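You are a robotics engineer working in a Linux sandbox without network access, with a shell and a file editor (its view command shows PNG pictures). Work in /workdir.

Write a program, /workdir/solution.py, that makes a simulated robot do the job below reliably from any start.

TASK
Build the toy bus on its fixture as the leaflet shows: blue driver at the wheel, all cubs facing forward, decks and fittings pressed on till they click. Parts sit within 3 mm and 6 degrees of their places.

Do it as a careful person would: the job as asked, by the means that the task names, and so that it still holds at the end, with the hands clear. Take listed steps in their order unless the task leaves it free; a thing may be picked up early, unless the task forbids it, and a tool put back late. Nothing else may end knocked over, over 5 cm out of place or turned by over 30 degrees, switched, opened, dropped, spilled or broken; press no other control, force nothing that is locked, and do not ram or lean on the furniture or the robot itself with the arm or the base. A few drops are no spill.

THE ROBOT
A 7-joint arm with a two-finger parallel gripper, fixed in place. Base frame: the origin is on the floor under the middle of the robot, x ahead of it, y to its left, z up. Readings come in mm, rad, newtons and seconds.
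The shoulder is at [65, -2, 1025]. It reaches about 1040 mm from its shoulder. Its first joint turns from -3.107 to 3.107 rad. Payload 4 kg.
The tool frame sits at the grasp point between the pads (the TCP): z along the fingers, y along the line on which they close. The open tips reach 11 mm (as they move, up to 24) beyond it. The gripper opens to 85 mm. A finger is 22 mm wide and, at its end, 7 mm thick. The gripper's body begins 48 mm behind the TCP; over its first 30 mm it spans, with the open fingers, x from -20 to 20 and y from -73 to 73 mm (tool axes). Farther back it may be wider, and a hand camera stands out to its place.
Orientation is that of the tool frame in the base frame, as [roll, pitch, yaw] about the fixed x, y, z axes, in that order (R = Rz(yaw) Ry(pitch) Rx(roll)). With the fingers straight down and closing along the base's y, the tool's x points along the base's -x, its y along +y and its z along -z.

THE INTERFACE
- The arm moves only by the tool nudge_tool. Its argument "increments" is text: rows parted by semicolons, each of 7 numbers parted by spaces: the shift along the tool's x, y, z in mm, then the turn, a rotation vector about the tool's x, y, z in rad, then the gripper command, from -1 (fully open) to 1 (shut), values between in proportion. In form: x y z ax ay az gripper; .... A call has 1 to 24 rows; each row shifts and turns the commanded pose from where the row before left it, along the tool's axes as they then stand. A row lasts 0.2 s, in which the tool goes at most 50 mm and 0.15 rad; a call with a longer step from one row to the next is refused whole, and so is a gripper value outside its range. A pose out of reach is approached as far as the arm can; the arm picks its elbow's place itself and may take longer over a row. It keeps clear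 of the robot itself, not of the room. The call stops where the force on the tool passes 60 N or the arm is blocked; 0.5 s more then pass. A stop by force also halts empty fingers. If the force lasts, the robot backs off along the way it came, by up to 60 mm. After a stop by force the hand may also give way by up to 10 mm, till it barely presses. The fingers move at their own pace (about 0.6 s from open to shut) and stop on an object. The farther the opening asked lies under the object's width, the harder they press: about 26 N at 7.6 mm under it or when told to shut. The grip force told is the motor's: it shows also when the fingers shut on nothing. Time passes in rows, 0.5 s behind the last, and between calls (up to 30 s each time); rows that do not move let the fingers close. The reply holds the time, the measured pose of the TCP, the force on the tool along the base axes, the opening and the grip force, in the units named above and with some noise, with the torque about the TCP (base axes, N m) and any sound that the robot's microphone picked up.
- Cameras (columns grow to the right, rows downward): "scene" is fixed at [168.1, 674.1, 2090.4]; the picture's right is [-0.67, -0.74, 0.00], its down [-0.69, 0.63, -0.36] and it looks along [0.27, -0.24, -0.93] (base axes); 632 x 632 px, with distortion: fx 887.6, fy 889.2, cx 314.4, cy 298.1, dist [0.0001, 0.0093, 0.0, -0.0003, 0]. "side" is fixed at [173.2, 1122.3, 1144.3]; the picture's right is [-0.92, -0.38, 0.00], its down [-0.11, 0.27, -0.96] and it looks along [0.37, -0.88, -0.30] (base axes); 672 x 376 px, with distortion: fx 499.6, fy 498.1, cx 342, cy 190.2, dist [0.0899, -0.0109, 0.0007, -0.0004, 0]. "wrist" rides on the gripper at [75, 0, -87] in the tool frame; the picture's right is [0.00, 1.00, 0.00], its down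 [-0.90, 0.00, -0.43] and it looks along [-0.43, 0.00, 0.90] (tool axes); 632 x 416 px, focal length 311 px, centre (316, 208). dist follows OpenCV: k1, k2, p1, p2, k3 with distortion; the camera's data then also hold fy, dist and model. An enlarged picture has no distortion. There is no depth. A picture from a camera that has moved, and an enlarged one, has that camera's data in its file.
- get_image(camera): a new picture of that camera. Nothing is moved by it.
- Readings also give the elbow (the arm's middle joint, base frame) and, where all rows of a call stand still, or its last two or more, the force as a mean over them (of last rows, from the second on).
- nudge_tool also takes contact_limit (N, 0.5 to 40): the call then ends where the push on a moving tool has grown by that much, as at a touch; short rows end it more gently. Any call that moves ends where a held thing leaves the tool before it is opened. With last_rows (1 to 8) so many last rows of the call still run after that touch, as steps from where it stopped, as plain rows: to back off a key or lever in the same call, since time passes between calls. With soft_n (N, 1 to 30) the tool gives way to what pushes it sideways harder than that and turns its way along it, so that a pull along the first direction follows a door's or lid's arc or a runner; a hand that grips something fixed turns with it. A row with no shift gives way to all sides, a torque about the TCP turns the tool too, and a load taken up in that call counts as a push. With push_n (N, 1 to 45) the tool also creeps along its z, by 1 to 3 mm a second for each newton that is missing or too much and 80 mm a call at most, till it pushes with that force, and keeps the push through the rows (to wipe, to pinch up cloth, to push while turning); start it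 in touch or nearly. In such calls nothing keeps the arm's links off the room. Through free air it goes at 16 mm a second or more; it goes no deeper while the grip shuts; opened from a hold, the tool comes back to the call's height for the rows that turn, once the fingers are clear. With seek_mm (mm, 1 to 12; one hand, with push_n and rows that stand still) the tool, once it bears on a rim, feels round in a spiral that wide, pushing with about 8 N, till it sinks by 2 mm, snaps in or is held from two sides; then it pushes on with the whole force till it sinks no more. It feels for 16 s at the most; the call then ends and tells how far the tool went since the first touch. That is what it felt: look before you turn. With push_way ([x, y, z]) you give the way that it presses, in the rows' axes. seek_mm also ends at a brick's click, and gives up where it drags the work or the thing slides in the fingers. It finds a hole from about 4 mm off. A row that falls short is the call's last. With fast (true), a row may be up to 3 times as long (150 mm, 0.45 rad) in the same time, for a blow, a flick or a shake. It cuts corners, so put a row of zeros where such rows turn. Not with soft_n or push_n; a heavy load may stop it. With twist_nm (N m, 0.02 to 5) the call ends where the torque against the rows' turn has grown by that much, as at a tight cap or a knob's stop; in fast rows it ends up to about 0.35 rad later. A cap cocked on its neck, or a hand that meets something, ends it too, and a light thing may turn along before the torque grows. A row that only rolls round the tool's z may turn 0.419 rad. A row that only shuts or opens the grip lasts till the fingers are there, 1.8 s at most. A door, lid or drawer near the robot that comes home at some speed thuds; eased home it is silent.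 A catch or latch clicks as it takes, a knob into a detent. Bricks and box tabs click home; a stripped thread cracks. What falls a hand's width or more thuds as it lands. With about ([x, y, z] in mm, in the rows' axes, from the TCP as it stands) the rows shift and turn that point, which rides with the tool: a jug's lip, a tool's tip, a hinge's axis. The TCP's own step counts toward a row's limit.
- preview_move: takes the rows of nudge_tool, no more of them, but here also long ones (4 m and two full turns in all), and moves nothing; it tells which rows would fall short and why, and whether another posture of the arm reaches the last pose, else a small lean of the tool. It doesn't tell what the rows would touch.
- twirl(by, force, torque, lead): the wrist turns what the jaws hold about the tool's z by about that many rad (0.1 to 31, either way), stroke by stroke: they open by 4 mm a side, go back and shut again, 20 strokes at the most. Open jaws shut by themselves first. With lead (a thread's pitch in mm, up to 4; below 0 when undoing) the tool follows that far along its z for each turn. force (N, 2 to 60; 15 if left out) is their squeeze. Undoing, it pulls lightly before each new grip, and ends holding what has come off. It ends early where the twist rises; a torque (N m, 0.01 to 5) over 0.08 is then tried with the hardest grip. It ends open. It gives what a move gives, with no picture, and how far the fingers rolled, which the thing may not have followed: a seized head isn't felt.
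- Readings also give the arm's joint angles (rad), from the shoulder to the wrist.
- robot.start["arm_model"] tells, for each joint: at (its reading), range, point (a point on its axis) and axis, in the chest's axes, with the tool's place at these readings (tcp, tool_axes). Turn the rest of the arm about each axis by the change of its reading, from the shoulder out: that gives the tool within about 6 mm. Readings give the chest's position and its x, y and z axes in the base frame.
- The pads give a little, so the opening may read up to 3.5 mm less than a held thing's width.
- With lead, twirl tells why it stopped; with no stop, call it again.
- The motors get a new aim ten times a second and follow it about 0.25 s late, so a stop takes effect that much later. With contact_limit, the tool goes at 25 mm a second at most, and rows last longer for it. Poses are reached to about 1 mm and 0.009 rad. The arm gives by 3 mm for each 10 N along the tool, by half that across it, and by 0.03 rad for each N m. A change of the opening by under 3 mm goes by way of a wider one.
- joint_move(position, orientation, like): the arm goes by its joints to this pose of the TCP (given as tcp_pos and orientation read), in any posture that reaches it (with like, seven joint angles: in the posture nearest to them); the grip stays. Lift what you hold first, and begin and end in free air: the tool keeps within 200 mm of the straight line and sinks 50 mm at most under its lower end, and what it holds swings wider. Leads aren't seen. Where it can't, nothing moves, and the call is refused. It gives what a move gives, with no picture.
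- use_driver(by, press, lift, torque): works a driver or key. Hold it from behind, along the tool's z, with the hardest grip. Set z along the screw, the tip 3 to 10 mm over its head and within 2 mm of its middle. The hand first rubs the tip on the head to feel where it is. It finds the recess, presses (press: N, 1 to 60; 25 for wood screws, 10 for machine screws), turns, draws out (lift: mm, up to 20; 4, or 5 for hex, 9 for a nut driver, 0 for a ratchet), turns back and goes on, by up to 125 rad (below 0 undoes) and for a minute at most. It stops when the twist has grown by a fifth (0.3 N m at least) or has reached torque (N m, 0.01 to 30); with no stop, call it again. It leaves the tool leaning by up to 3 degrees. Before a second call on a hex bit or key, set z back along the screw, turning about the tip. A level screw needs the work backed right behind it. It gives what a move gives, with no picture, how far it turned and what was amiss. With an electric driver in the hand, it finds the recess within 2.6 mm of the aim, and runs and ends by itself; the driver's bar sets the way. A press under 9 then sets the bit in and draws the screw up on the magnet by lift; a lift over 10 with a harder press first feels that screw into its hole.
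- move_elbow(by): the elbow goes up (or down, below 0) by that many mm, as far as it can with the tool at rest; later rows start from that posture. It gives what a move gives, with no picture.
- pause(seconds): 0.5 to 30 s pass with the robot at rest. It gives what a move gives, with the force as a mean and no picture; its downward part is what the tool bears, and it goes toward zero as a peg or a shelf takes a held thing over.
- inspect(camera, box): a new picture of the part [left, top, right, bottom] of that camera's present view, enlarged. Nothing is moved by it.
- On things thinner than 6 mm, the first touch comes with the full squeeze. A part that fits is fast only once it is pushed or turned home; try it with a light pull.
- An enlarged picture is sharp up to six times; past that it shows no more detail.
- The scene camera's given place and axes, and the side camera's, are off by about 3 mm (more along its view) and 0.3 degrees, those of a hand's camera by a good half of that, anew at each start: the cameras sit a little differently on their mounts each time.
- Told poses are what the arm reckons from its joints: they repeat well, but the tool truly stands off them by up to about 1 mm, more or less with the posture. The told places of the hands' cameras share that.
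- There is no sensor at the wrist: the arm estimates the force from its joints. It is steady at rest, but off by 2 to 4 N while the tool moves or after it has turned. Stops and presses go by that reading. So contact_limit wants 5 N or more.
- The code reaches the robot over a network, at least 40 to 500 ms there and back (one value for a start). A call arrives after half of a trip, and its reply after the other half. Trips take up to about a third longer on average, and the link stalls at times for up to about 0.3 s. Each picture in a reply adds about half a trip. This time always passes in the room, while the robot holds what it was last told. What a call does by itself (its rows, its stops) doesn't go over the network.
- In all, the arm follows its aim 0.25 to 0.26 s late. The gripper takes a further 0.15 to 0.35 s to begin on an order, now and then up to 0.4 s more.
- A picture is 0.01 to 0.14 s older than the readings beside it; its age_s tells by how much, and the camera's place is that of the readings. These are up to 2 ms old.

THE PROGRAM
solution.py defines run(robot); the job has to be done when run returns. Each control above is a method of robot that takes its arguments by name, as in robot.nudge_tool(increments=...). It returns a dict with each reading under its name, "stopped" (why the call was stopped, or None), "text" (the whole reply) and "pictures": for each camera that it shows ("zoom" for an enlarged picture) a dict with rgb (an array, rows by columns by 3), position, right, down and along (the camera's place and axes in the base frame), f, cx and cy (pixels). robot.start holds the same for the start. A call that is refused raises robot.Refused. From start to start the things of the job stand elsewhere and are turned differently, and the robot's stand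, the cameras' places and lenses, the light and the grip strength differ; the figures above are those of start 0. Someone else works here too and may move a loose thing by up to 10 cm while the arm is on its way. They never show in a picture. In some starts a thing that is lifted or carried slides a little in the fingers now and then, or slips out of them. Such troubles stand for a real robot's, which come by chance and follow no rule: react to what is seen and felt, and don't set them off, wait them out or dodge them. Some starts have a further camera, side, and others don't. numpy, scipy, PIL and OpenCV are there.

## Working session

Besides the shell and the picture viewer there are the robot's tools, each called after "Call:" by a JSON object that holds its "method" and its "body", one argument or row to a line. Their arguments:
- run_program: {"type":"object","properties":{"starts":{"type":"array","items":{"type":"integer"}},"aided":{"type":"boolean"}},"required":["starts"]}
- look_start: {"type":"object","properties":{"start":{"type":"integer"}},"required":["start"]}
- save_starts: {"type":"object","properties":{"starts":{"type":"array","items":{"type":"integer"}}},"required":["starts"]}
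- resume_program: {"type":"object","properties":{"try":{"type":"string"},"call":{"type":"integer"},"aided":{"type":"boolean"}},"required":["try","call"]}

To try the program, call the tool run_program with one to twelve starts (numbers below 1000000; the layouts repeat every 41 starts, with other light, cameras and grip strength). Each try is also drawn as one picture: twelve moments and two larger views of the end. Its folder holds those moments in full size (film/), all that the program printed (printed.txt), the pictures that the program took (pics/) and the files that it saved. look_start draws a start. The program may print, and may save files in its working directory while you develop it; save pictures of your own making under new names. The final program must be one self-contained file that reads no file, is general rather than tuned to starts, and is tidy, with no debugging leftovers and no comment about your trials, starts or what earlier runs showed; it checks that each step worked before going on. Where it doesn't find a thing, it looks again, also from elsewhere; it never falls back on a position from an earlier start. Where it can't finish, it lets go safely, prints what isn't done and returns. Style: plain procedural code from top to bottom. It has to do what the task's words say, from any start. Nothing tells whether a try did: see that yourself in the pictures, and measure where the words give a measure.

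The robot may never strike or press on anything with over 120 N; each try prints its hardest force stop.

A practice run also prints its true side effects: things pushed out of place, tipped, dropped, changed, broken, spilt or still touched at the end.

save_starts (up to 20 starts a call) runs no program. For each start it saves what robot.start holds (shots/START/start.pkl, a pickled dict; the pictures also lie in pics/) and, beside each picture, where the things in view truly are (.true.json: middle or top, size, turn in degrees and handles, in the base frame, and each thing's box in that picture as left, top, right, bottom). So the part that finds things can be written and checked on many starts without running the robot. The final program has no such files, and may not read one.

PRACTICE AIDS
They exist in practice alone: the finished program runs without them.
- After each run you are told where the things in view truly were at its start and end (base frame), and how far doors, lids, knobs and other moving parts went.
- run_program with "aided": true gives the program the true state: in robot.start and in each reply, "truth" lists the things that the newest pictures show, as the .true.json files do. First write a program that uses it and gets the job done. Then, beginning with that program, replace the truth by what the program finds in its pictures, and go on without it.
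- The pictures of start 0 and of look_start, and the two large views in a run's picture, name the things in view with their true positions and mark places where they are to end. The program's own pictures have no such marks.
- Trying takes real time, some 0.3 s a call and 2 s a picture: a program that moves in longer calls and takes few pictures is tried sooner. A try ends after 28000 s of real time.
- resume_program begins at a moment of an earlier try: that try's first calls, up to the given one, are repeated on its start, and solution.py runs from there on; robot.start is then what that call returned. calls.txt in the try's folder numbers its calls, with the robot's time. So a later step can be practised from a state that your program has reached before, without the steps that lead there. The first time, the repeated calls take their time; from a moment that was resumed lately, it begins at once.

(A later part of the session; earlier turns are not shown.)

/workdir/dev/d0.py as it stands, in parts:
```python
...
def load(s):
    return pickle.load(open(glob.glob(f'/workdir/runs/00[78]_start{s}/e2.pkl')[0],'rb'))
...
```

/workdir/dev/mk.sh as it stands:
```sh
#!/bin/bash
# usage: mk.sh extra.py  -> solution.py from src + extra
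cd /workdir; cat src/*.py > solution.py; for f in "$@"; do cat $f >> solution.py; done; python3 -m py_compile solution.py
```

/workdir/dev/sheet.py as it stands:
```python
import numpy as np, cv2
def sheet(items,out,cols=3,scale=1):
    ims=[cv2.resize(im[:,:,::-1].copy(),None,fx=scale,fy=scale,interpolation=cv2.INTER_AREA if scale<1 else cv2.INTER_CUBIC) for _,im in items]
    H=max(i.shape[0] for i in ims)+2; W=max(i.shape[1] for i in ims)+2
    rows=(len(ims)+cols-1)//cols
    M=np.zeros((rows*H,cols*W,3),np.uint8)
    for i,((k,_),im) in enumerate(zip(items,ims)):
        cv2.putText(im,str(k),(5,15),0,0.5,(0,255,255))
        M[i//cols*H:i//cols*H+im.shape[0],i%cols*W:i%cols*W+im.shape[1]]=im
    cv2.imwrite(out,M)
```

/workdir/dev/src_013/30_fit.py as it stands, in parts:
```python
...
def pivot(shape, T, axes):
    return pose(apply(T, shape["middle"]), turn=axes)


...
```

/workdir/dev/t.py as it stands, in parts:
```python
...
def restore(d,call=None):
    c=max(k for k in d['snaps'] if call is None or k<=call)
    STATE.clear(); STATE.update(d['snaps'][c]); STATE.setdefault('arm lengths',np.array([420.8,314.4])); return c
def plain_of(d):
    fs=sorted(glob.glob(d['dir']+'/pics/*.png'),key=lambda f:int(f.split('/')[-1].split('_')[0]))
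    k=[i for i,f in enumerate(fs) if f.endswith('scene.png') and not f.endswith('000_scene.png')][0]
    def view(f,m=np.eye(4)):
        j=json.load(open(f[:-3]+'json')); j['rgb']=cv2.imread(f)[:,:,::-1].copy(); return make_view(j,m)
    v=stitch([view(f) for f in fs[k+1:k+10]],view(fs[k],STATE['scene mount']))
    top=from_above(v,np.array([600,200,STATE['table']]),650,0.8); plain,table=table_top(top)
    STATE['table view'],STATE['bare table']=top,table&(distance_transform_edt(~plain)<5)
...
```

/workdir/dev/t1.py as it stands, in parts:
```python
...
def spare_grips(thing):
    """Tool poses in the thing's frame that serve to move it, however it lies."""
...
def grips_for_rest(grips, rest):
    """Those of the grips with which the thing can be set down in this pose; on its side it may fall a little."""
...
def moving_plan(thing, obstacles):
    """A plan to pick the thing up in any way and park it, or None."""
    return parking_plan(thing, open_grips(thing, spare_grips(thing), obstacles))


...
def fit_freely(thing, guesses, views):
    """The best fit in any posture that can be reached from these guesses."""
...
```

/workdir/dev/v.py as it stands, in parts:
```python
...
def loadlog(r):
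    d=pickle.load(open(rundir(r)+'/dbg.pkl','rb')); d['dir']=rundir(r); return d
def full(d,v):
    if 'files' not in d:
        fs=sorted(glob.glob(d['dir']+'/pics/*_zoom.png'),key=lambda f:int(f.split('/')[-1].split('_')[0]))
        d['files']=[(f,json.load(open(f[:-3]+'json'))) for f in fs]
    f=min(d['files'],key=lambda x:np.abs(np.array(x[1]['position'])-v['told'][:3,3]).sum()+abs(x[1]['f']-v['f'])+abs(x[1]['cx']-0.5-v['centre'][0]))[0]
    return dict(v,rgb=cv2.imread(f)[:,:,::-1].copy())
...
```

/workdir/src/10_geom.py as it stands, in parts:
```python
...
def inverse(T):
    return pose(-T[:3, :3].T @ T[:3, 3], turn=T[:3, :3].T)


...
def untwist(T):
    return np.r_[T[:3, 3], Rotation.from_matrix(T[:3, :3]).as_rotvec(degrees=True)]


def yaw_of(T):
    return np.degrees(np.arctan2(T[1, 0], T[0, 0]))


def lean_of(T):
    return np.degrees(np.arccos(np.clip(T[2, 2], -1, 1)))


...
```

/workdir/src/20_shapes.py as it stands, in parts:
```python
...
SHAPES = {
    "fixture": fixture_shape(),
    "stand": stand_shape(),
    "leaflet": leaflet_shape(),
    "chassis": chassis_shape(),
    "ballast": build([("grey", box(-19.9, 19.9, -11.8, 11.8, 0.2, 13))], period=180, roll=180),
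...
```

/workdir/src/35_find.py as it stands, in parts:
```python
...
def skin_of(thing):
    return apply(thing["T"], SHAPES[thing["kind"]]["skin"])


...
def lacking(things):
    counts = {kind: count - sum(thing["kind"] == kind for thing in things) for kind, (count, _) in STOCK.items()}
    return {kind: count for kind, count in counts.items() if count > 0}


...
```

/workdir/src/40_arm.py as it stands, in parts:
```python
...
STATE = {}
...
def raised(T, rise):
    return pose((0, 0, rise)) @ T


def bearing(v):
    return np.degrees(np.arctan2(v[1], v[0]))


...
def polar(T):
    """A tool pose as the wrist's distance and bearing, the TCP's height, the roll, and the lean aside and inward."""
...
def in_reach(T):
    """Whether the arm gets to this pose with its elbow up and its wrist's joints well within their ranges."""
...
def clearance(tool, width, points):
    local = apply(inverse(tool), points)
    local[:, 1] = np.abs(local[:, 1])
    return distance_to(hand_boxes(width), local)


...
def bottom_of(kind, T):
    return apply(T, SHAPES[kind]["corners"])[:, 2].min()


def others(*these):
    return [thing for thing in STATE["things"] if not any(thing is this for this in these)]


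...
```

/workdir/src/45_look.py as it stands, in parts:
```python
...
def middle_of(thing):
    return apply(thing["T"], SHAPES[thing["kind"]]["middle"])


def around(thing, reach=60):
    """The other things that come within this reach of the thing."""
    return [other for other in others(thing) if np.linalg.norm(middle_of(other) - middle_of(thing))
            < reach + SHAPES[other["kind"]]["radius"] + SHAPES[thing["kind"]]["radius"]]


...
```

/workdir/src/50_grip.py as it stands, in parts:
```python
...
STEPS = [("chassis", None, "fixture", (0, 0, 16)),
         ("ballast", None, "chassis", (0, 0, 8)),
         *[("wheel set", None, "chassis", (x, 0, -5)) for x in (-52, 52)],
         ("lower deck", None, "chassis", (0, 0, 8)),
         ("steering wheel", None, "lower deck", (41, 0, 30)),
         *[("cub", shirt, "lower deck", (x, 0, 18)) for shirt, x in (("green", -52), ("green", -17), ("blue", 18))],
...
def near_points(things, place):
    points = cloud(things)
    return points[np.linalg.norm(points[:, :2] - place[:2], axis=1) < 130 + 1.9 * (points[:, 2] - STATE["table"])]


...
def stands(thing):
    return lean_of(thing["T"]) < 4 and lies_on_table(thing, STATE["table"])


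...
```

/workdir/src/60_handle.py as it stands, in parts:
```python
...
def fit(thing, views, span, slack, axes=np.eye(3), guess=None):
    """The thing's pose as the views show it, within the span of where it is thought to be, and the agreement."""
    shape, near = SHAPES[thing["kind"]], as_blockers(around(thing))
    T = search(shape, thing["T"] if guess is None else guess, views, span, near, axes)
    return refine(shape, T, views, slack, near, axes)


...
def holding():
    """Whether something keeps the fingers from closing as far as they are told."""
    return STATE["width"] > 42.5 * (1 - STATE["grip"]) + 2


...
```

```bash
cd /workdir; cat dev/dbg.py dev/t.py dev/p0.py dev/sub.py dev/lg.sh; ls runs | tail -20
```

```text
# ======== development hooks
import pickle, time, traceback, copy, sys
np.set_printoptions(precision=2,suppress=True,linewidth=200)
PICS=[0]; MAXPICS=260; LOG=[]; CALLS=[0]; LAST=[None]; SNAPS={}
def slim(v): return {k:x for k,x in v.items() if k not in ('rgb','slopes','bare')}
class Spy:
    def __init__(s,r): s.r=r; s.start=r.start; s.Refused=r.Refused; LAST[0]=r.start
    def __getattr__(s,n):
        f=getattr(s.r,n)
        def g(**k):
            CALLS[0]+=1; PICS[0]+=n in('inspect','get_image')
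            assert PICS[0]<MAXPICS,'too many pictures'
            r=f(**k); LAST[0]=r if 'time_s' in r else LAST[0]
            if n=='nudge_tool':
                extra=[l for l in r['text'].split('\n') if l.split(':')[0] not in ('time_s','tcp_pos','orientation','force','torque','gripper_width','gripper_force','joint angles','elbow','chest position','chest axes','mean force') and not l.startswith('joints allow')]
                if extra: print('    [%d]'%CALLS[0],' | '.join(extra)[:200],'tcp',np.array(r['tcp_pos']),'w',r['gripper_width'])
            return r
        return g
_enlarged=enlarged
def enlarged(*a,**k):
    v=_enlarged(*a,**k); v['call']=CALLS[0]; return v
def logfit(who,thing,views,T,a,axes=np.eye(3),**k):
    fr=pivot(SHAPES[thing['kind']],thing['T'],axes)
    print('  fit[%d] %s %s a=%.2f d='%(CALLS[0],who,thing['kind'],a),untwist(inverse(fr)@T@inverse(thing['T'])@fr))
    LOG.append(dict(who=who,kind=thing['kind'],T0=thing['T'],T=T,a=a,views=[slim(v) for v in views],near=[(t['kind'],t['T']) for t in around(thing)],axes=axes,**k))
_fit=fit
def fit(thing,views,span,slack,axes=np.eye(3)):
    T,a=_fit(thing,views,span,slack,axes); who=sys._getframe(1).f_code.co_name
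    if who!='fit_any_way_round': logfit(who,thing,views,T,a,axes,span=span,slack=slack)
    return T,a
_likeliest=likeliest
def likeliest(thing,guesses,views,slack):
    T,a=_likeliest(thing,guesses,views,slack); who=sys._getframe(1).f_code.co_name
    logfit(sys._getframe(2).f_code.co_name if who=='fit_any_way_round' else 'REST',thing,views,T,a,slack=slack)
    return T,a
def save():
    pickle.dump(dict(log=LOG,state={k:v for k,v in STATE.items() if k not in ('robot','wrist view','scene view','table view')},top=slim(STATE.get('table view',{})),snaps=SNAPS),open('dbg.pkl','wb'))
def snap():
    SNAPS[CALLS[0]]=copy.deepcopy({k:(slim(v) if k.endswith('view') else v) for k,v in STATE.items() if k not in ('robot','table mask')})
_advance=advance; SEEN=[None]
def advance(step):
    if SEEN[0] is not step:
        SEEN[0]=step
        print('STEP',STEPS.index(step),step,'call',CALLS[0],'t=%.0f'%LAST[0]['time_s'],'cpu %.0f'%time.process_time())
    snap()
    return _advance(step)
_take_stock=take_stock
def take_stock():
    snap(); before=list(STATE['things']); _take_stock()
    print('STOCK call',CALLS[0],'lacking',lacking(STATE['things']),'gone',[t['kind'] for t in before if not any(t is u for u in STATE['things'])],'new',['%s %s %.2f%s'%(t['kind'],t['T'][:3,3].round().astype(int).tolist(),t['score'],' LEAN %.0f'%lean_of(t['T']) if lean_of(t['T'])>5 else '') for t in STATE['things'] if not any(t is u for u in before) and (before or t['score']<0.5)])
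_calibrate=calibrate
def calibrate(f):
    _calibrate(f); print('mount',untwist(STATE['mount']),'table %.2f'%STATE['table'],'fixture',f['T'][:3,3],'%.2f'%yaw_of(f['T']))
_pick=pick
def pick(thing,plan):
    print('  pick',thing['kind'],thing['T'][:3,3],'yaw %.1f lean %.0f'%(yaw_of(thing['T']),lean_of(thing['T'])),'tilt %.0f'%(180-lean_of(plan['pose'])),'w',plan['width'],plan['opening'],'room %.1f'%plan['room'],'to',plan['goal'][:3,3],{k:round(float(v),2) for k,v in thing.get('shirt',{}).items()} or '')
    _pick(thing,plan); print('  held w=%.1f f=%.1f'%(STATE['width'],LAST[0]['gripper_force']))
_look_in_hand=look_in_hand
def look_in_hand():
    h=STATE['hold']; _look_in_hand()
    if h is not STATE['hold']: print('  SLID',untwist(STATE['hold']@inverse(h)))
_press=press
def press(goal,force):
    _press(goal,force); print('  pressed %d: off'%force,STATE['tool'][:3,3]-goal[:3,3],'F',np.array(LAST[0]['force']))
_rake=rake
def rake(thing,plan):
    print('  RAKE',thing['kind'],thing['T'][:3,3],plan['goal'][:3,3]); _rake(thing,plan)
_run=run
def run(robot):
    try: _run(Spy(robot))
    except Exception: traceback.print_exc(file=sys.stdout)
    print('END call',CALLS[0],'pics',PICS[0],'t=%.0f'%LAST[0]['time_s'])
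    save()
exec(open('/workdir/dev/v.py').read())
def restore(d,call=None):
    c=max(k for k in d['snaps'] if call is None or k<=call)
    STATE.clear(); STATE.update(d['snaps'][c]); STATE.setdefault('arm lengths',np.array([420.8,314.4])); return c
def plain_of(d):
    fs=sorted(glob.glob(d['dir']+'/pics/*.png'),key=lambda f:int(f.split('/')[-1].split('_')[0]))
    k=[i for i,f in enumerate(fs) if f.endswith('scene.png') and not f.endswith('000_scene.png')][0]
    def view(f,m=np.eye(4)):
        j=json.load(open(f[:-3]+'json')); j['rgb']=cv2.imread(f)[:,:,::-1].copy(); return make_view(j,m)
    v=stitch([view(f) for f in fs[k+1:k+10]],view(fs[k],STATE['scene mount']))
    top=from_above(v,np.array([600,200,STATE['table']]),650,0.8); plain,table=table_top(top)
    STATE['table view'],STATE['bare table']=top,table&(distance_transform_edt(~plain)<5)
open('/workdir/dev/v.py','a').write('')
for r,c in (('013_start9',521),('013_start12',201),('013_start1',571)):
    d=loadlog(r); restore(d,c); plain_of(d)
    e=[e for e in d['log'] if e['views'][-1]['call']==c][0]
    th=[t for t in STATE['things'] if lean_of(t['T'])>30 and t['kind']==e['kind']][0]
    views=[full(d,v) for v in e['views']]
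    t=time.time(); T,a=fit_freely(th,[th['T']],views); print(r,th['kind'],'free fit %.2f'%a,'lean %.0f'%lean_of(T),'bottom',bottom_of(th['kind'],T)-STATE['table'],'%.1fs'%(time.time()-t)); th['T']=T
    t=time.time(); g=list(spare_grips(th)); t1=time.time(); og=open_grips(th,g,others(th)); t2=time.time(); p=parking_plan(th,og)
    print(len(g),len(og),len(grips_for_rest(og,np.eye(4))),'%.1f %.1f %.1f'%(t1-t,t2-t1,time.time()-t2))
    if p: print('pick lean %.0f place lean %.0f goal lean %.0f'%(180-lean_of(T@p['pose']),180-lean_of(p['goal']@p['pose']),lean_of(p['goal'])),p['goal'][:3,3],{k:round(float(p[k]),1) for k in ('width','opening','room','cost','fall')},polar(T@p['pose']),polar(p['goal']@p['pose']))
import sys,time,pickle,glob,json
for f in sorted(glob.glob('/workdir/src/*.py')): exec(open(f).read())
np.set_printoptions(precision=2,suppress=True,linewidth=160)
sys.path.insert(0,'/workdir/dev')
from sheet import sheet
def sub(f,a,b):
    f='/workdir/src/'+f; s=open(f).read(); assert s.count(a)==1,(f,a,s.count(a)); open(f,'w').write(s.replace(a,b))

def cut(f,start,end,new):
    f='/workdir/src/'+f; s=open(f).read(); assert s.count(start)==1,(f,start); a=s.index(start); b=s.index(end,a+1) if end else len(s); open(f,'w').write(s[:a]+new+s[b:])
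#!/bin/bash
f=/workdir/runs/$1/log.txt; [ -f $f ] || f=/workdir/runs/$1/printed.txt
sed -e 's/the force on the tool changed by as much as was asked.*tool got/TOUCH/' $f | cut -c1-${2:-230}
008_start17
008_start18
008_start19
009_start17
010_start17
011_start17
012_start0
012_start4
013_start0
013_start1
013_start10
013_start11
013_start12
013_start2
013_start3
013_start5
013_start6
013_start7
013_start8
013_start9
```

```bash
cd /workdir; cat dev/v.py; cat > dev/t2.py <<'EOF'
exec(open('/workdir/dev/t.py').read().split("open('/workdir/dev/v.py','a')")[0])
out=[]
for r,c in (('013_start9',521),('013_start12',201),('013_start1',571)):
    d=loadlog(r); restore(d,c); plain_of(d)
    e=[e for e in d['log'] if e['views'][-1]['call']==c][0]
    th=[t for t in STATE['things'] if lean_of(t['T'])>30 and t['kind']==e['kind']][0]
    views=[full(d,v) for v in e['views']]
    T,a=fit_freely(th,[th['T']],views); th['T']=T
    out.append((copy.deepcopy(dict(STATE)),[t is th for t in STATE['things']].index(True)))
pickle.dump(out,open('/workdir/dev/lying.pkl','wb'))
EOF
sed -i '1i import copy' dev/t2.py; time python3 dev/t2.py
cat > dev/t3.py <<'EOF'
exec(open('/workdir/dev/p0.py').read())
for st,i in pickle.load(open('/workdir/dev/lying.pkl','rb')):
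    STATE.clear(); STATE.update(st); th=STATE['things'][i]; T=th['T']
    print(th['kind'],T[:3,3],'axis',T[:3,2],'bearing',bearing(T[:3,3]-STATE['shoulder']), 'axis bearing',bearing(T[:3,2]))
    g=list(spare_grips(th)); r=grips_for_rest(g,np.eye(4)); print(len(g),len(r))
    points=near_points(others(th)+[th],middle_of(th))
    for x in r[:14]:
        tool=T@x['pose']
        print('  tilt pick %.0f place %.0f'%(180-lean_of(tool),180-lean_of(x['pose'])),'w %.1f'%x['width'],in_reach(tool),in_reach(raised(tool,55)),polar(tool),'room %.1f'%clearance(tool,x['width']+12,points),'self %.1f'%clearance(tool,x['width']+12,skin_of(th)))
EOF
python3 dev/t3.py
```

```text
exec(open('/workdir/dev/p0.py').read())
def rundir(r): return sorted(glob.glob(f'/workdir/runs/{r}*'),key=len)[0]
def loadlog(r):
    d=pickle.load(open(rundir(r)+'/dbg.pkl','rb')); d['dir']=rundir(r); return d
def full(d,v):
    if 'files' not in d:
        fs=sorted(glob.glob(d['dir']+'/pics/*_zoom.png'),key=lambda f:int(f.split('/')[-1].split('_')[0]))
        d['files']=[(f,json.load(open(f[:-3]+'json'))) for f in fs]
    f=min(d['files'],key=lambda x:np.abs(np.array(x[1]['position'])-v['told'][:3,3]).sum()+abs(x[1]['f']-v['f'])+abs(x[1]['cx']-0.5-v['centre'][0]))[0]
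    return dict(v,rgb=cv2.imread(f)[:,:,::-1].copy())
def overlay(shape,T,v,others=(),img=None,n=700):
    im=(v['rgb'] if img is None else img).copy()
    pts,px,nr,_=trace(shape,T,v,others,n)
    if len(px)==0: return im
    off,w=match(v,px,nr,max(1,0.2*pixels_per_mm(v,T[:3,3])))
    for (a,b),ww in zip(px,w): cv2.circle(im,(int(a*16),int(b*16)),12,(0,255,0) if ww>0.4 else (255,255,0),-1,cv2.LINE_AA,4)
    return im
def near_of(e): return [(SHAPES[k],T) for k,T in e['near']]
def show(d,es,out='/workdir/dev/m1.png',cols=3,scale=0.7,key='T'):
    it=[]
    for e in es:
        for v in e['views']: it.append(('%d %s %s %.2f'%(v['call'],e['who'],e['kind'],e['a']),overlay(SHAPES[e['kind']],e[key],full(d,v),near_of(e))))
    sheet(it,out,cols,scale)
cub [522.3 173.9 751.9] axis [-0.92  0.4  -0.01] bearing 21.135999915275256 axis bearing 156.35451412306728
505 18
  tilt pick 56 place 35 w 23.2 False False [349.56  58.12 764.15 -81.76 -55.42  -8.02] room 0.0 self 6.0
  tilt pick 48 place 43 w 23.2 True True [354.64  53.64 765.84 102.71 -46.82 -10.56] room 0.0 self 6.0
  tilt pick 48 place 43 w 23.2 False False [354.64  53.64 765.84 -77.29 -46.82 -10.56] room 0.0 self 6.0
  tilt pick 40 place 51 w 23.2 True True [363.23  48.61 767.06 107.74 -38.1  -12.19] room 0.0 self 6.0
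  tilt pick 40 place 51 w 23.2 False True [363.23  48.61 767.06 -72.26 -38.1  -12.19] room 0.0 self 6.0
  tilt pick 56 place 35 w 23.2 False False [350.4   57.22 764.15 -80.86 -55.29  -8.89] room 0.0 self 6.0
  tilt pick 48 place 43 w 23.2 True True [356.01  52.7  765.84 103.65 -46.64 -11.33] room 0.0 self 6.0
  tilt pick 48 place 43 w 23.2 False False [356.01  52.7  765.84 -76.35 -46.64 -11.33] room 0.0 self 6.0
  tilt pick 40 place 51 w 23.2 True True [365.26  47.64 767.69 108.71 -37.89 -12.83] room 0.0 self 6.0
  tilt pick 40 place 51 w 23.2 False True [365.26  47.64 767.69 -71.29 -37.89 -12.83] room 0.0 self 6.0
  tilt pick 48 place 43 w 23.2 True True [353.86  54.23 765.84 102.12 -46.93 -10.08] room 0.0 self 6.0
  tilt pick 48 place 43 w 23.2 False False [353.86  54.23 765.84 -77.88 -46.93 -10.08] room 0.0 self 6.0
  tilt pick 40 place 51 w 23.2 True True [362.27  49.1  767.55 107.26 -38.2  -11.87] room 0.0 self 6.0
  tilt pick 40 place 51 w 23.2 False True [362.27  49.1  767.55 -72.74 -38.2  -11.87] room 0.0 self 6.0
steering wheel [516.58 348.33 747.2 ] axis [0.7  0.66 0.26] bearing 37.73659371169288 axis bearing 43.56035541826024
238 15
  tilt pick 48 place 27 w 18.9 False False [822.33  39.53 766.74   4.03  -3.38  47.88] room 0.0 self 6.0
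  tilt pick 48 place 27 w 18.9 False False [ 822.33   39.53  766.74 -175.97   -3.38   47.88] room 0.0 self 6.0
  tilt pick 24 place 51 w 18.9 False False [716.5   38.93 768.94   4.63  -1.94  23.92] room 0.0 self 6.0
  tilt pick 48 place 27 w 18.9 False False [825.74  39.54 766.74   4.02  -3.36  47.88] room 0.0 self 6.0
  tilt pick 48 place 27 w 18.9 False False [ 825.74   39.54  766.74 -175.98   -3.36   47.88] room 0.0 self 6.0
  tilt pick 40 place 35 w 18.9 False False [793.15  39.38 767.98   4.18  -2.92  39.89] room 0.0 self 6.0
  tilt pick 40 place 35 w 18.9 False False [ 793.15   39.38  767.98 -175.82   -2.92   39.89] room 0.0 self 6.0
  tilt pick 32 place 43 w 18.9 False False [756.49  39.17 768.72   4.39  -2.45  31.91] room 0.0 self 6.0
  tilt pick 32 place 43 w 18.9 False False [ 756.49   39.17  768.72 -175.61   -2.45   31.91] room 0.0 self 6.0
  tilt pick 56 place 19 w 18.9 False False [ 853.65   39.67  765.03 -176.11   -3.8    55.87] room 0.0 self 6.0
  tilt pick 56 place 19 w 18.9 False False [ 850.66   39.66  765.03 -176.1    -3.81   55.87] room 0.0 self 6.0
  tilt pick 32 place 43 w 18.9 False False [759.13  39.19 768.93   4.37  -2.44  31.91] room 0.0 self 6.0
  tilt pick 32 place 43 w 18.9 False False [ 759.13   39.19  768.93 -175.63   -2.44   31.91] room 0.0 self 6.0
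  tilt pick 24 place 51 w 18.9 False False [718.53  38.94 770.31   4.62  -1.93  23.92] room 0.0 self 6.0
cub [613.93 228.4  752.41] axis [ 0.34  0.94 -0.01] bearing 22.895496417565475 axis bearing 70.23955157383521
502 18
  tilt pick 56 place 35 w 23.4 False False [ 829.48   38.24  764.61 -148.    -29.67   47.49] room 6.0 self 6.0
  tilt pick 48 place 43 w 23.4 False False [805.91  37.19 766.3   33.05 -26.18  40.23] room 6.0 self 6.0
  tilt pick 48 place 43 w 23.4 False False [ 805.91   37.19  766.3  -146.95  -26.18   40.23] room 6.0 self 6.0
  tilt pick 40 place 51 w 23.4 False False [778.74  35.88 767.52  34.36 -22.58  33.02] room 6.0 self 6.0
  tilt pick 40 place 51 w 23.4 False False [ 778.74   35.88  767.52 -145.64  -22.58   33.02] room 6.0 self 6.0
  tilt pick 56 place 35 w 23.4 False False [ 824.78   38.04  764.61 -147.8   -29.84   47.39] room 6.0 self 6.0
  tilt pick 48 place 43 w 23.4 False False [800.9   36.96 766.3   33.28 -26.34  40.13] room 6.0 self 6.0
  tilt pick 48 place 43 w 23.4 False False [ 800.9    36.96  766.3  -146.72  -26.34   40.13] room 6.0 self 6.0
  tilt pick 56 place 35 w 20.8 False False [ 816.38   37.67  770.67 -147.43  -30.15   47.19] room 5.6 self 5.6
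  tilt pick 40 place 51 w 23.4 False False [773.39  35.61 768.24  34.63 -22.73  32.91] room 6.0 self 6.0
  tilt pick 40 place 51 w 23.4 False False [ 773.39   35.61  768.24 -145.37  -22.73   32.91] room 6.0 self 6.0
  tilt pick 48 place 43 w 23.4 False False [809.04  37.33 766.3   32.91 -26.08  40.3 ] room 6.0 self 6.0
  tilt pick 48 place 43 w 23.4 False False [ 809.04   37.33  766.3  -147.09  -26.08   40.3 ] room 6.0 self 6.0
  tilt pick 40 place 51 w 23.4 False False [781.4   36.01 768.12  34.23 -22.5   33.07] room 6.0 self 6.0
real	0m35.805s
user	0m45.306s
sys	0m1.373s
```

```bash
cd /workdir; cat > dev/t3.py <<'EOF'
exec(open('/workdir/dev/p0.py').read())
for st,i in pickle.load(open('/workdir/dev/lying.pkl','rb')):
    STATE.clear(); STATE.update(st); th=STATE['things'][i]
    for k in range(3):
        T=th['T']; t=time.time(); p=moving_plan(th,others(th))
        if not p: print('none'); break
        print(th['kind'],T[:3,3],'pick lean %.0f place lean %.0f goal lean %.0f'%(180-lean_of(T@p['pose']),180-lean_of(p['goal']@p['pose']),lean_of(p['goal'])),p['goal'][:3,3],{k:round(float(p[k]),1) for k in ('width','opening','room','cost','fall')},polar(T@p['pose']),polar(p['goal']@p['pose']),'%.1fs'%(time.time()-t))
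        th['T']=raised(p['goal'],-p['fall'])
        if stands(th): break
EOF
python3 dev/t3.py
```

```text
cub [522.3 173.9 751.9] pick lean 1 place lean 2 goal lean 89 [517.09 154.81 750.84] {'width': 42.1, 'opening': 54.1, 'room': 5.8, 'cost': -3.9, 'fall': 0.0} [473.14  23.34 765.82  43.01  -0.61  -0.57] [489.93  20.65 765.57 -74.3   -1.09  -1.76] 6.9s
cub [517.09 154.81 750.84] pick lean 32 place lean 57 goal lean 0 [510.55 159.26 740.42] {'width': 23.3, 'opening': 35.3, 'room': 6.0, 'cost': 2.2, 'fall': 0.0} [674.51  24.27 767.78  12.1   -6.71  31.29] [660.41  -0.81 777.98 142.05  34.81  44.63] 4.3s
steering wheel [516.58 348.33 747.2 ] pick lean 15 place lean 14 goal lean 76 [406.84 368.46 746.99] {'width': 15.2, 'opening': 27.2, 'room': 6.0, 'cost': -3.2, 'fall': 0.0} [491.58  36.79 769.58 -83.23   1.8  -15.16] [542.28  40.57 769.31  32.9   11.32   8.14] 2.1s
steering wheel [406.84 368.46 746.99] pick lean 48 place lean 28 goal lean 0 [399.77 370.57 741.21] {'width': 18.8, 'opening': 30.8, 'room': 6.0, 'cost': 1.2, 'fall': 0.0} [452.98  77.72 766.74  85.66 -47.86   3.63] [393.11  63.18 771.18 -55.64 -23.17 -15.84] 0.8s
cub [613.93 228.4  752.41] pick lean 1 place lean 2 goal lean 89 [653.04  69.07 751.34] {'width': 42.1, 'opening': 54.1, 'room': 5.8, 'cost': -4.0, 'fall': 0.0} [614.88  24.61 766.38 -44.38  -0.5    0.49] [578.52   7.06 766.03  63.18   1.71   0.57] 6.2s
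cub [653.04  69.07 751.34] pick lean 32 place lean 57 goal lean 0 [632.8   75.92 740.89] {'width': 23.4, 'opening': 35.4, 'room': 5.9, 'cost': 2.4, 'fall': 0.0} [424.5   19.43 768.24 140.82 -20.21 -24.81] [702.83 -14.06 778.41 128.18  44.58  35.07] 2.4s
```

```bash
cd /workdir; cat > dev/dbg.py <<'EOF'


# ======== development hooks
import pickle, time, traceback, copy, sys, builtins
np.set_printoptions(precision=2,suppress=True,linewidth=200)
PICS=[0]; MAXPICS=520; LOG=[]; CALLS=[0]; LAST=[None]; SNAPS={}; TEXT=[]
def log(*a): TEXT.append(' '.join(str(x) for x in a))
def print(*a,**k):
    log('!!',*a); builtins.print('[%d]'%CALLS[0],*a)
def slim(v): return {k:(slim(x) if k=='changes' else x) for k,x in v.items() if k not in ('rgb','slopes','bare','seen')}
class Spy:
    def __init__(s,r): s.r=r; s.start=r.start; s.Refused=r.Refused; LAST[0]=r.start
    def __getattr__(s,n):
        f=getattr(s.r,n)
        def g(**k):
            CALLS[0]+=1; PICS[0]+=n in('inspect','get_image')
            assert PICS[0]<MAXPICS,'too many pictures'
            r=f(**k); LAST[0]=r if 'time_s' in r else LAST[0]
            if n not in ('inspect','get_image'):
                extra=[l for l in r['text'].split('\n') if l.split(':')[0] not in ('time_s','tcp_pos','orientation','force','torque','gripper_width','gripper_force','joint angles','elbow','chest position','chest axes','mean force') and not l.startswith('joints allow')]
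                if extra or n!='nudge_tool': log('    [%d]'%CALLS[0],n if n!='nudge_tool' else '',' | '.join(extra)[:260],'tcp',np.array(r['tcp_pos']),'w',r['gripper_width'],'' if n=='nudge_tool' and 'changed by' in r['text'] else np.array(r['joint angles']))
            return r
        return g
def wrapper(name):
    def deco(f):
        old=globals()[name]
        def g(*a,**k): return f(old,*a,**k)
        globals()[name]=g
    return deco
def caller(): return [f.name for f in traceback.extract_stack()[:-1] if f.name not in ('g','w','<listcomp>','<genexpr>','<lambda>','caller','logfit')]
@wrapper('enlarged')
def w(old,*a,**k):
    v=old(*a,**k); v['call']=CALLS[0]; return v
def logfit(who,thing,views,T,a,axes=np.eye(3),**k):
    fr=pivot(SHAPES[thing['kind']],thing['T'],axes)
    log('  fit[%d] %s %s a=%.2f d='%(CALLS[0],who,thing['kind'],a),untwist(inverse(fr)@T@inverse(thing['T'])@fr))
    LOG.append(dict(who=who,kind=thing['kind'],T0=thing['T'],T=T,a=a,views=[slim(v) for v in views],near=[(t['kind'],t['T']) for t in around(thing)],axes=axes,**k))
@wrapper('fit')
def w(old,thing,views,*a,**k):
    T,s=old(thing,views,*a,**k); who=caller()[-1]
    if who in ('reach_for','check_bus'): logfit(who,thing,views,T,s)
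    return T,s
@wrapper('best_way_round')
def w(old,thing,T,views,slack):
    T,s=old(thing,T,views,slack); who=caller()[-1]
    if who!='fit_freely': logfit(who,thing,views,T,s)
    return T,s
@wrapper('fit_freely')
def w(old,thing,guesses,views):
    T,s=old(thing,guesses,views); logfit('FREE '+caller()[-1],thing,views,T,s); log('     lean %.0f bottom %.1f'%(lean_of(T),bottom_of(thing['kind'],T)-STATE['table'])); return T,s
VIEW=[None]
@wrapper('hand_view')
def w(old,*a,**k):
    VIEW[0]=old(*a,**k); return VIEW[0]
@wrapper('fit_in_hand')
def w(old,hold,tries):
    h,s=old(hold,tries); v=VIEW[0]; logfit('in_hand',dict(STATE['held'],T=v['tool']@hold),[v],v['tool']@h,s,v['tool'][:3,:3]); LOG[-1]['near']=[(t['kind'],t['T']) for t in around(STATE['held'])]; return h,s
def save():
    pickle.dump(dict(log=LOG,snaps=SNAPS),open('dbg.pkl','wb')); open('log.txt','w').write('\n'.join(TEXT)+'\n')
def snap():
    SNAPS[CALLS[0]]=copy.deepcopy({k:(slim(v) if k.endswith('view') else v) for k,v in STATE.items() if k not in ('robot','bare table')})
SEEN=[None]
@wrapper('advance')
def w(old,step):
    if SEEN[0] is not step:
        SEEN[0]=step
        log('STEP',STEPS.index(step),step,'call',CALLS[0],'t=%.0f'%LAST[0]['time_s'],'cpu %.0f'%time.process_time())
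    snap(); return old(step)
@wrapper('recover')
def w(old):
    snap(); log('RECOVER call',CALLS[0],'holding',holding(),STATE['width']); return old()
@wrapper('check_bus')
def w(old):
    snap(); log(' check_bus call',CALLS[0]); return old()
@wrapper('take_stock')
def w(old):
    snap(); before=list(STATE['things']); c=CALLS[0]; old()
    (print if before else log)('STOCK call',c,'-',CALLS[0],'lacking',lacking(STATE['things']),'gone',[t['kind'] for t in before if not any(t is u for u in STATE['things'])],'new',['%s %s %.2f%s'%(t['kind'],t['T'][:3,3].round().astype(int).tolist(),t['score'],' LEAN %.0f'%lean_of(t['T']) if lean_of(t['T'])>5 else '') for t in STATE['things'] if not any(t is u for u in before) and (before or t['score']<0.5)])
@wrapper('calibrate')
def w(old,f):
    old(f); log('mount',untwist(STATE['mount']),'table %.2f'%STATE['table'],'fixture',f['T'][:3,3],'%.2f'%yaw_of(f['T']))
@wrapper('pick')
def w(old,thing,plan):
    log('  pick' if 'fit_on' in caller() else '  SHIFT',thing['kind'],thing['T'][:3,3],'yaw %.1f lean %.0f'%(yaw_of(thing['T']),lean_of(thing['T'])),'tilt %.0f'%(180-lean_of(thing['T']@plan['pose'])),'w %.1f %.1f'%(plan['width'],plan['opening']),'room %.1f'%plan['room'],'to',plan['goal'][:3,3],'lean %.0f'%lean_of(plan['goal']),{k:round(float(v),2) for k,v in thing.get('shirt',{}).items()} or '')
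    old(thing,plan); log('  held w=%.1f f=%.1f'%(STATE['width'],LAST[0]['gripper_force']))
@wrapper('look_in_hand')
def w(old):
    h=STATE['hold']; old()
    if h is not STATE['hold']: log('  SLID',untwist(STATE['hold']@inverse(h)))
@wrapper('press')
def w(old,goal,force):
    old(goal,force); log('  pressed %d: off'%force,STATE['tool'][:3,3]-goal[:3,3],'F',np.array(LAST[0]['force']))
@wrapper('rake')
def w(old,thing,plan):
    log('  RAKE',thing['kind'],thing['T'][:3,3],plan['goal'][:3,3]); old(thing,plan)
@wrapper('run')
def w(old,robot):
    try: old(Spy(robot))
    except Exception: print(traceback.format_exc())
    print('END pics',PICS[0],'t=%.0f'%LAST[0]['time_s'],'cpu %.0f'%time.process_time())
    save()
EOF
dev/mk.sh dev/dbg.py
```

```text
(no output)
```

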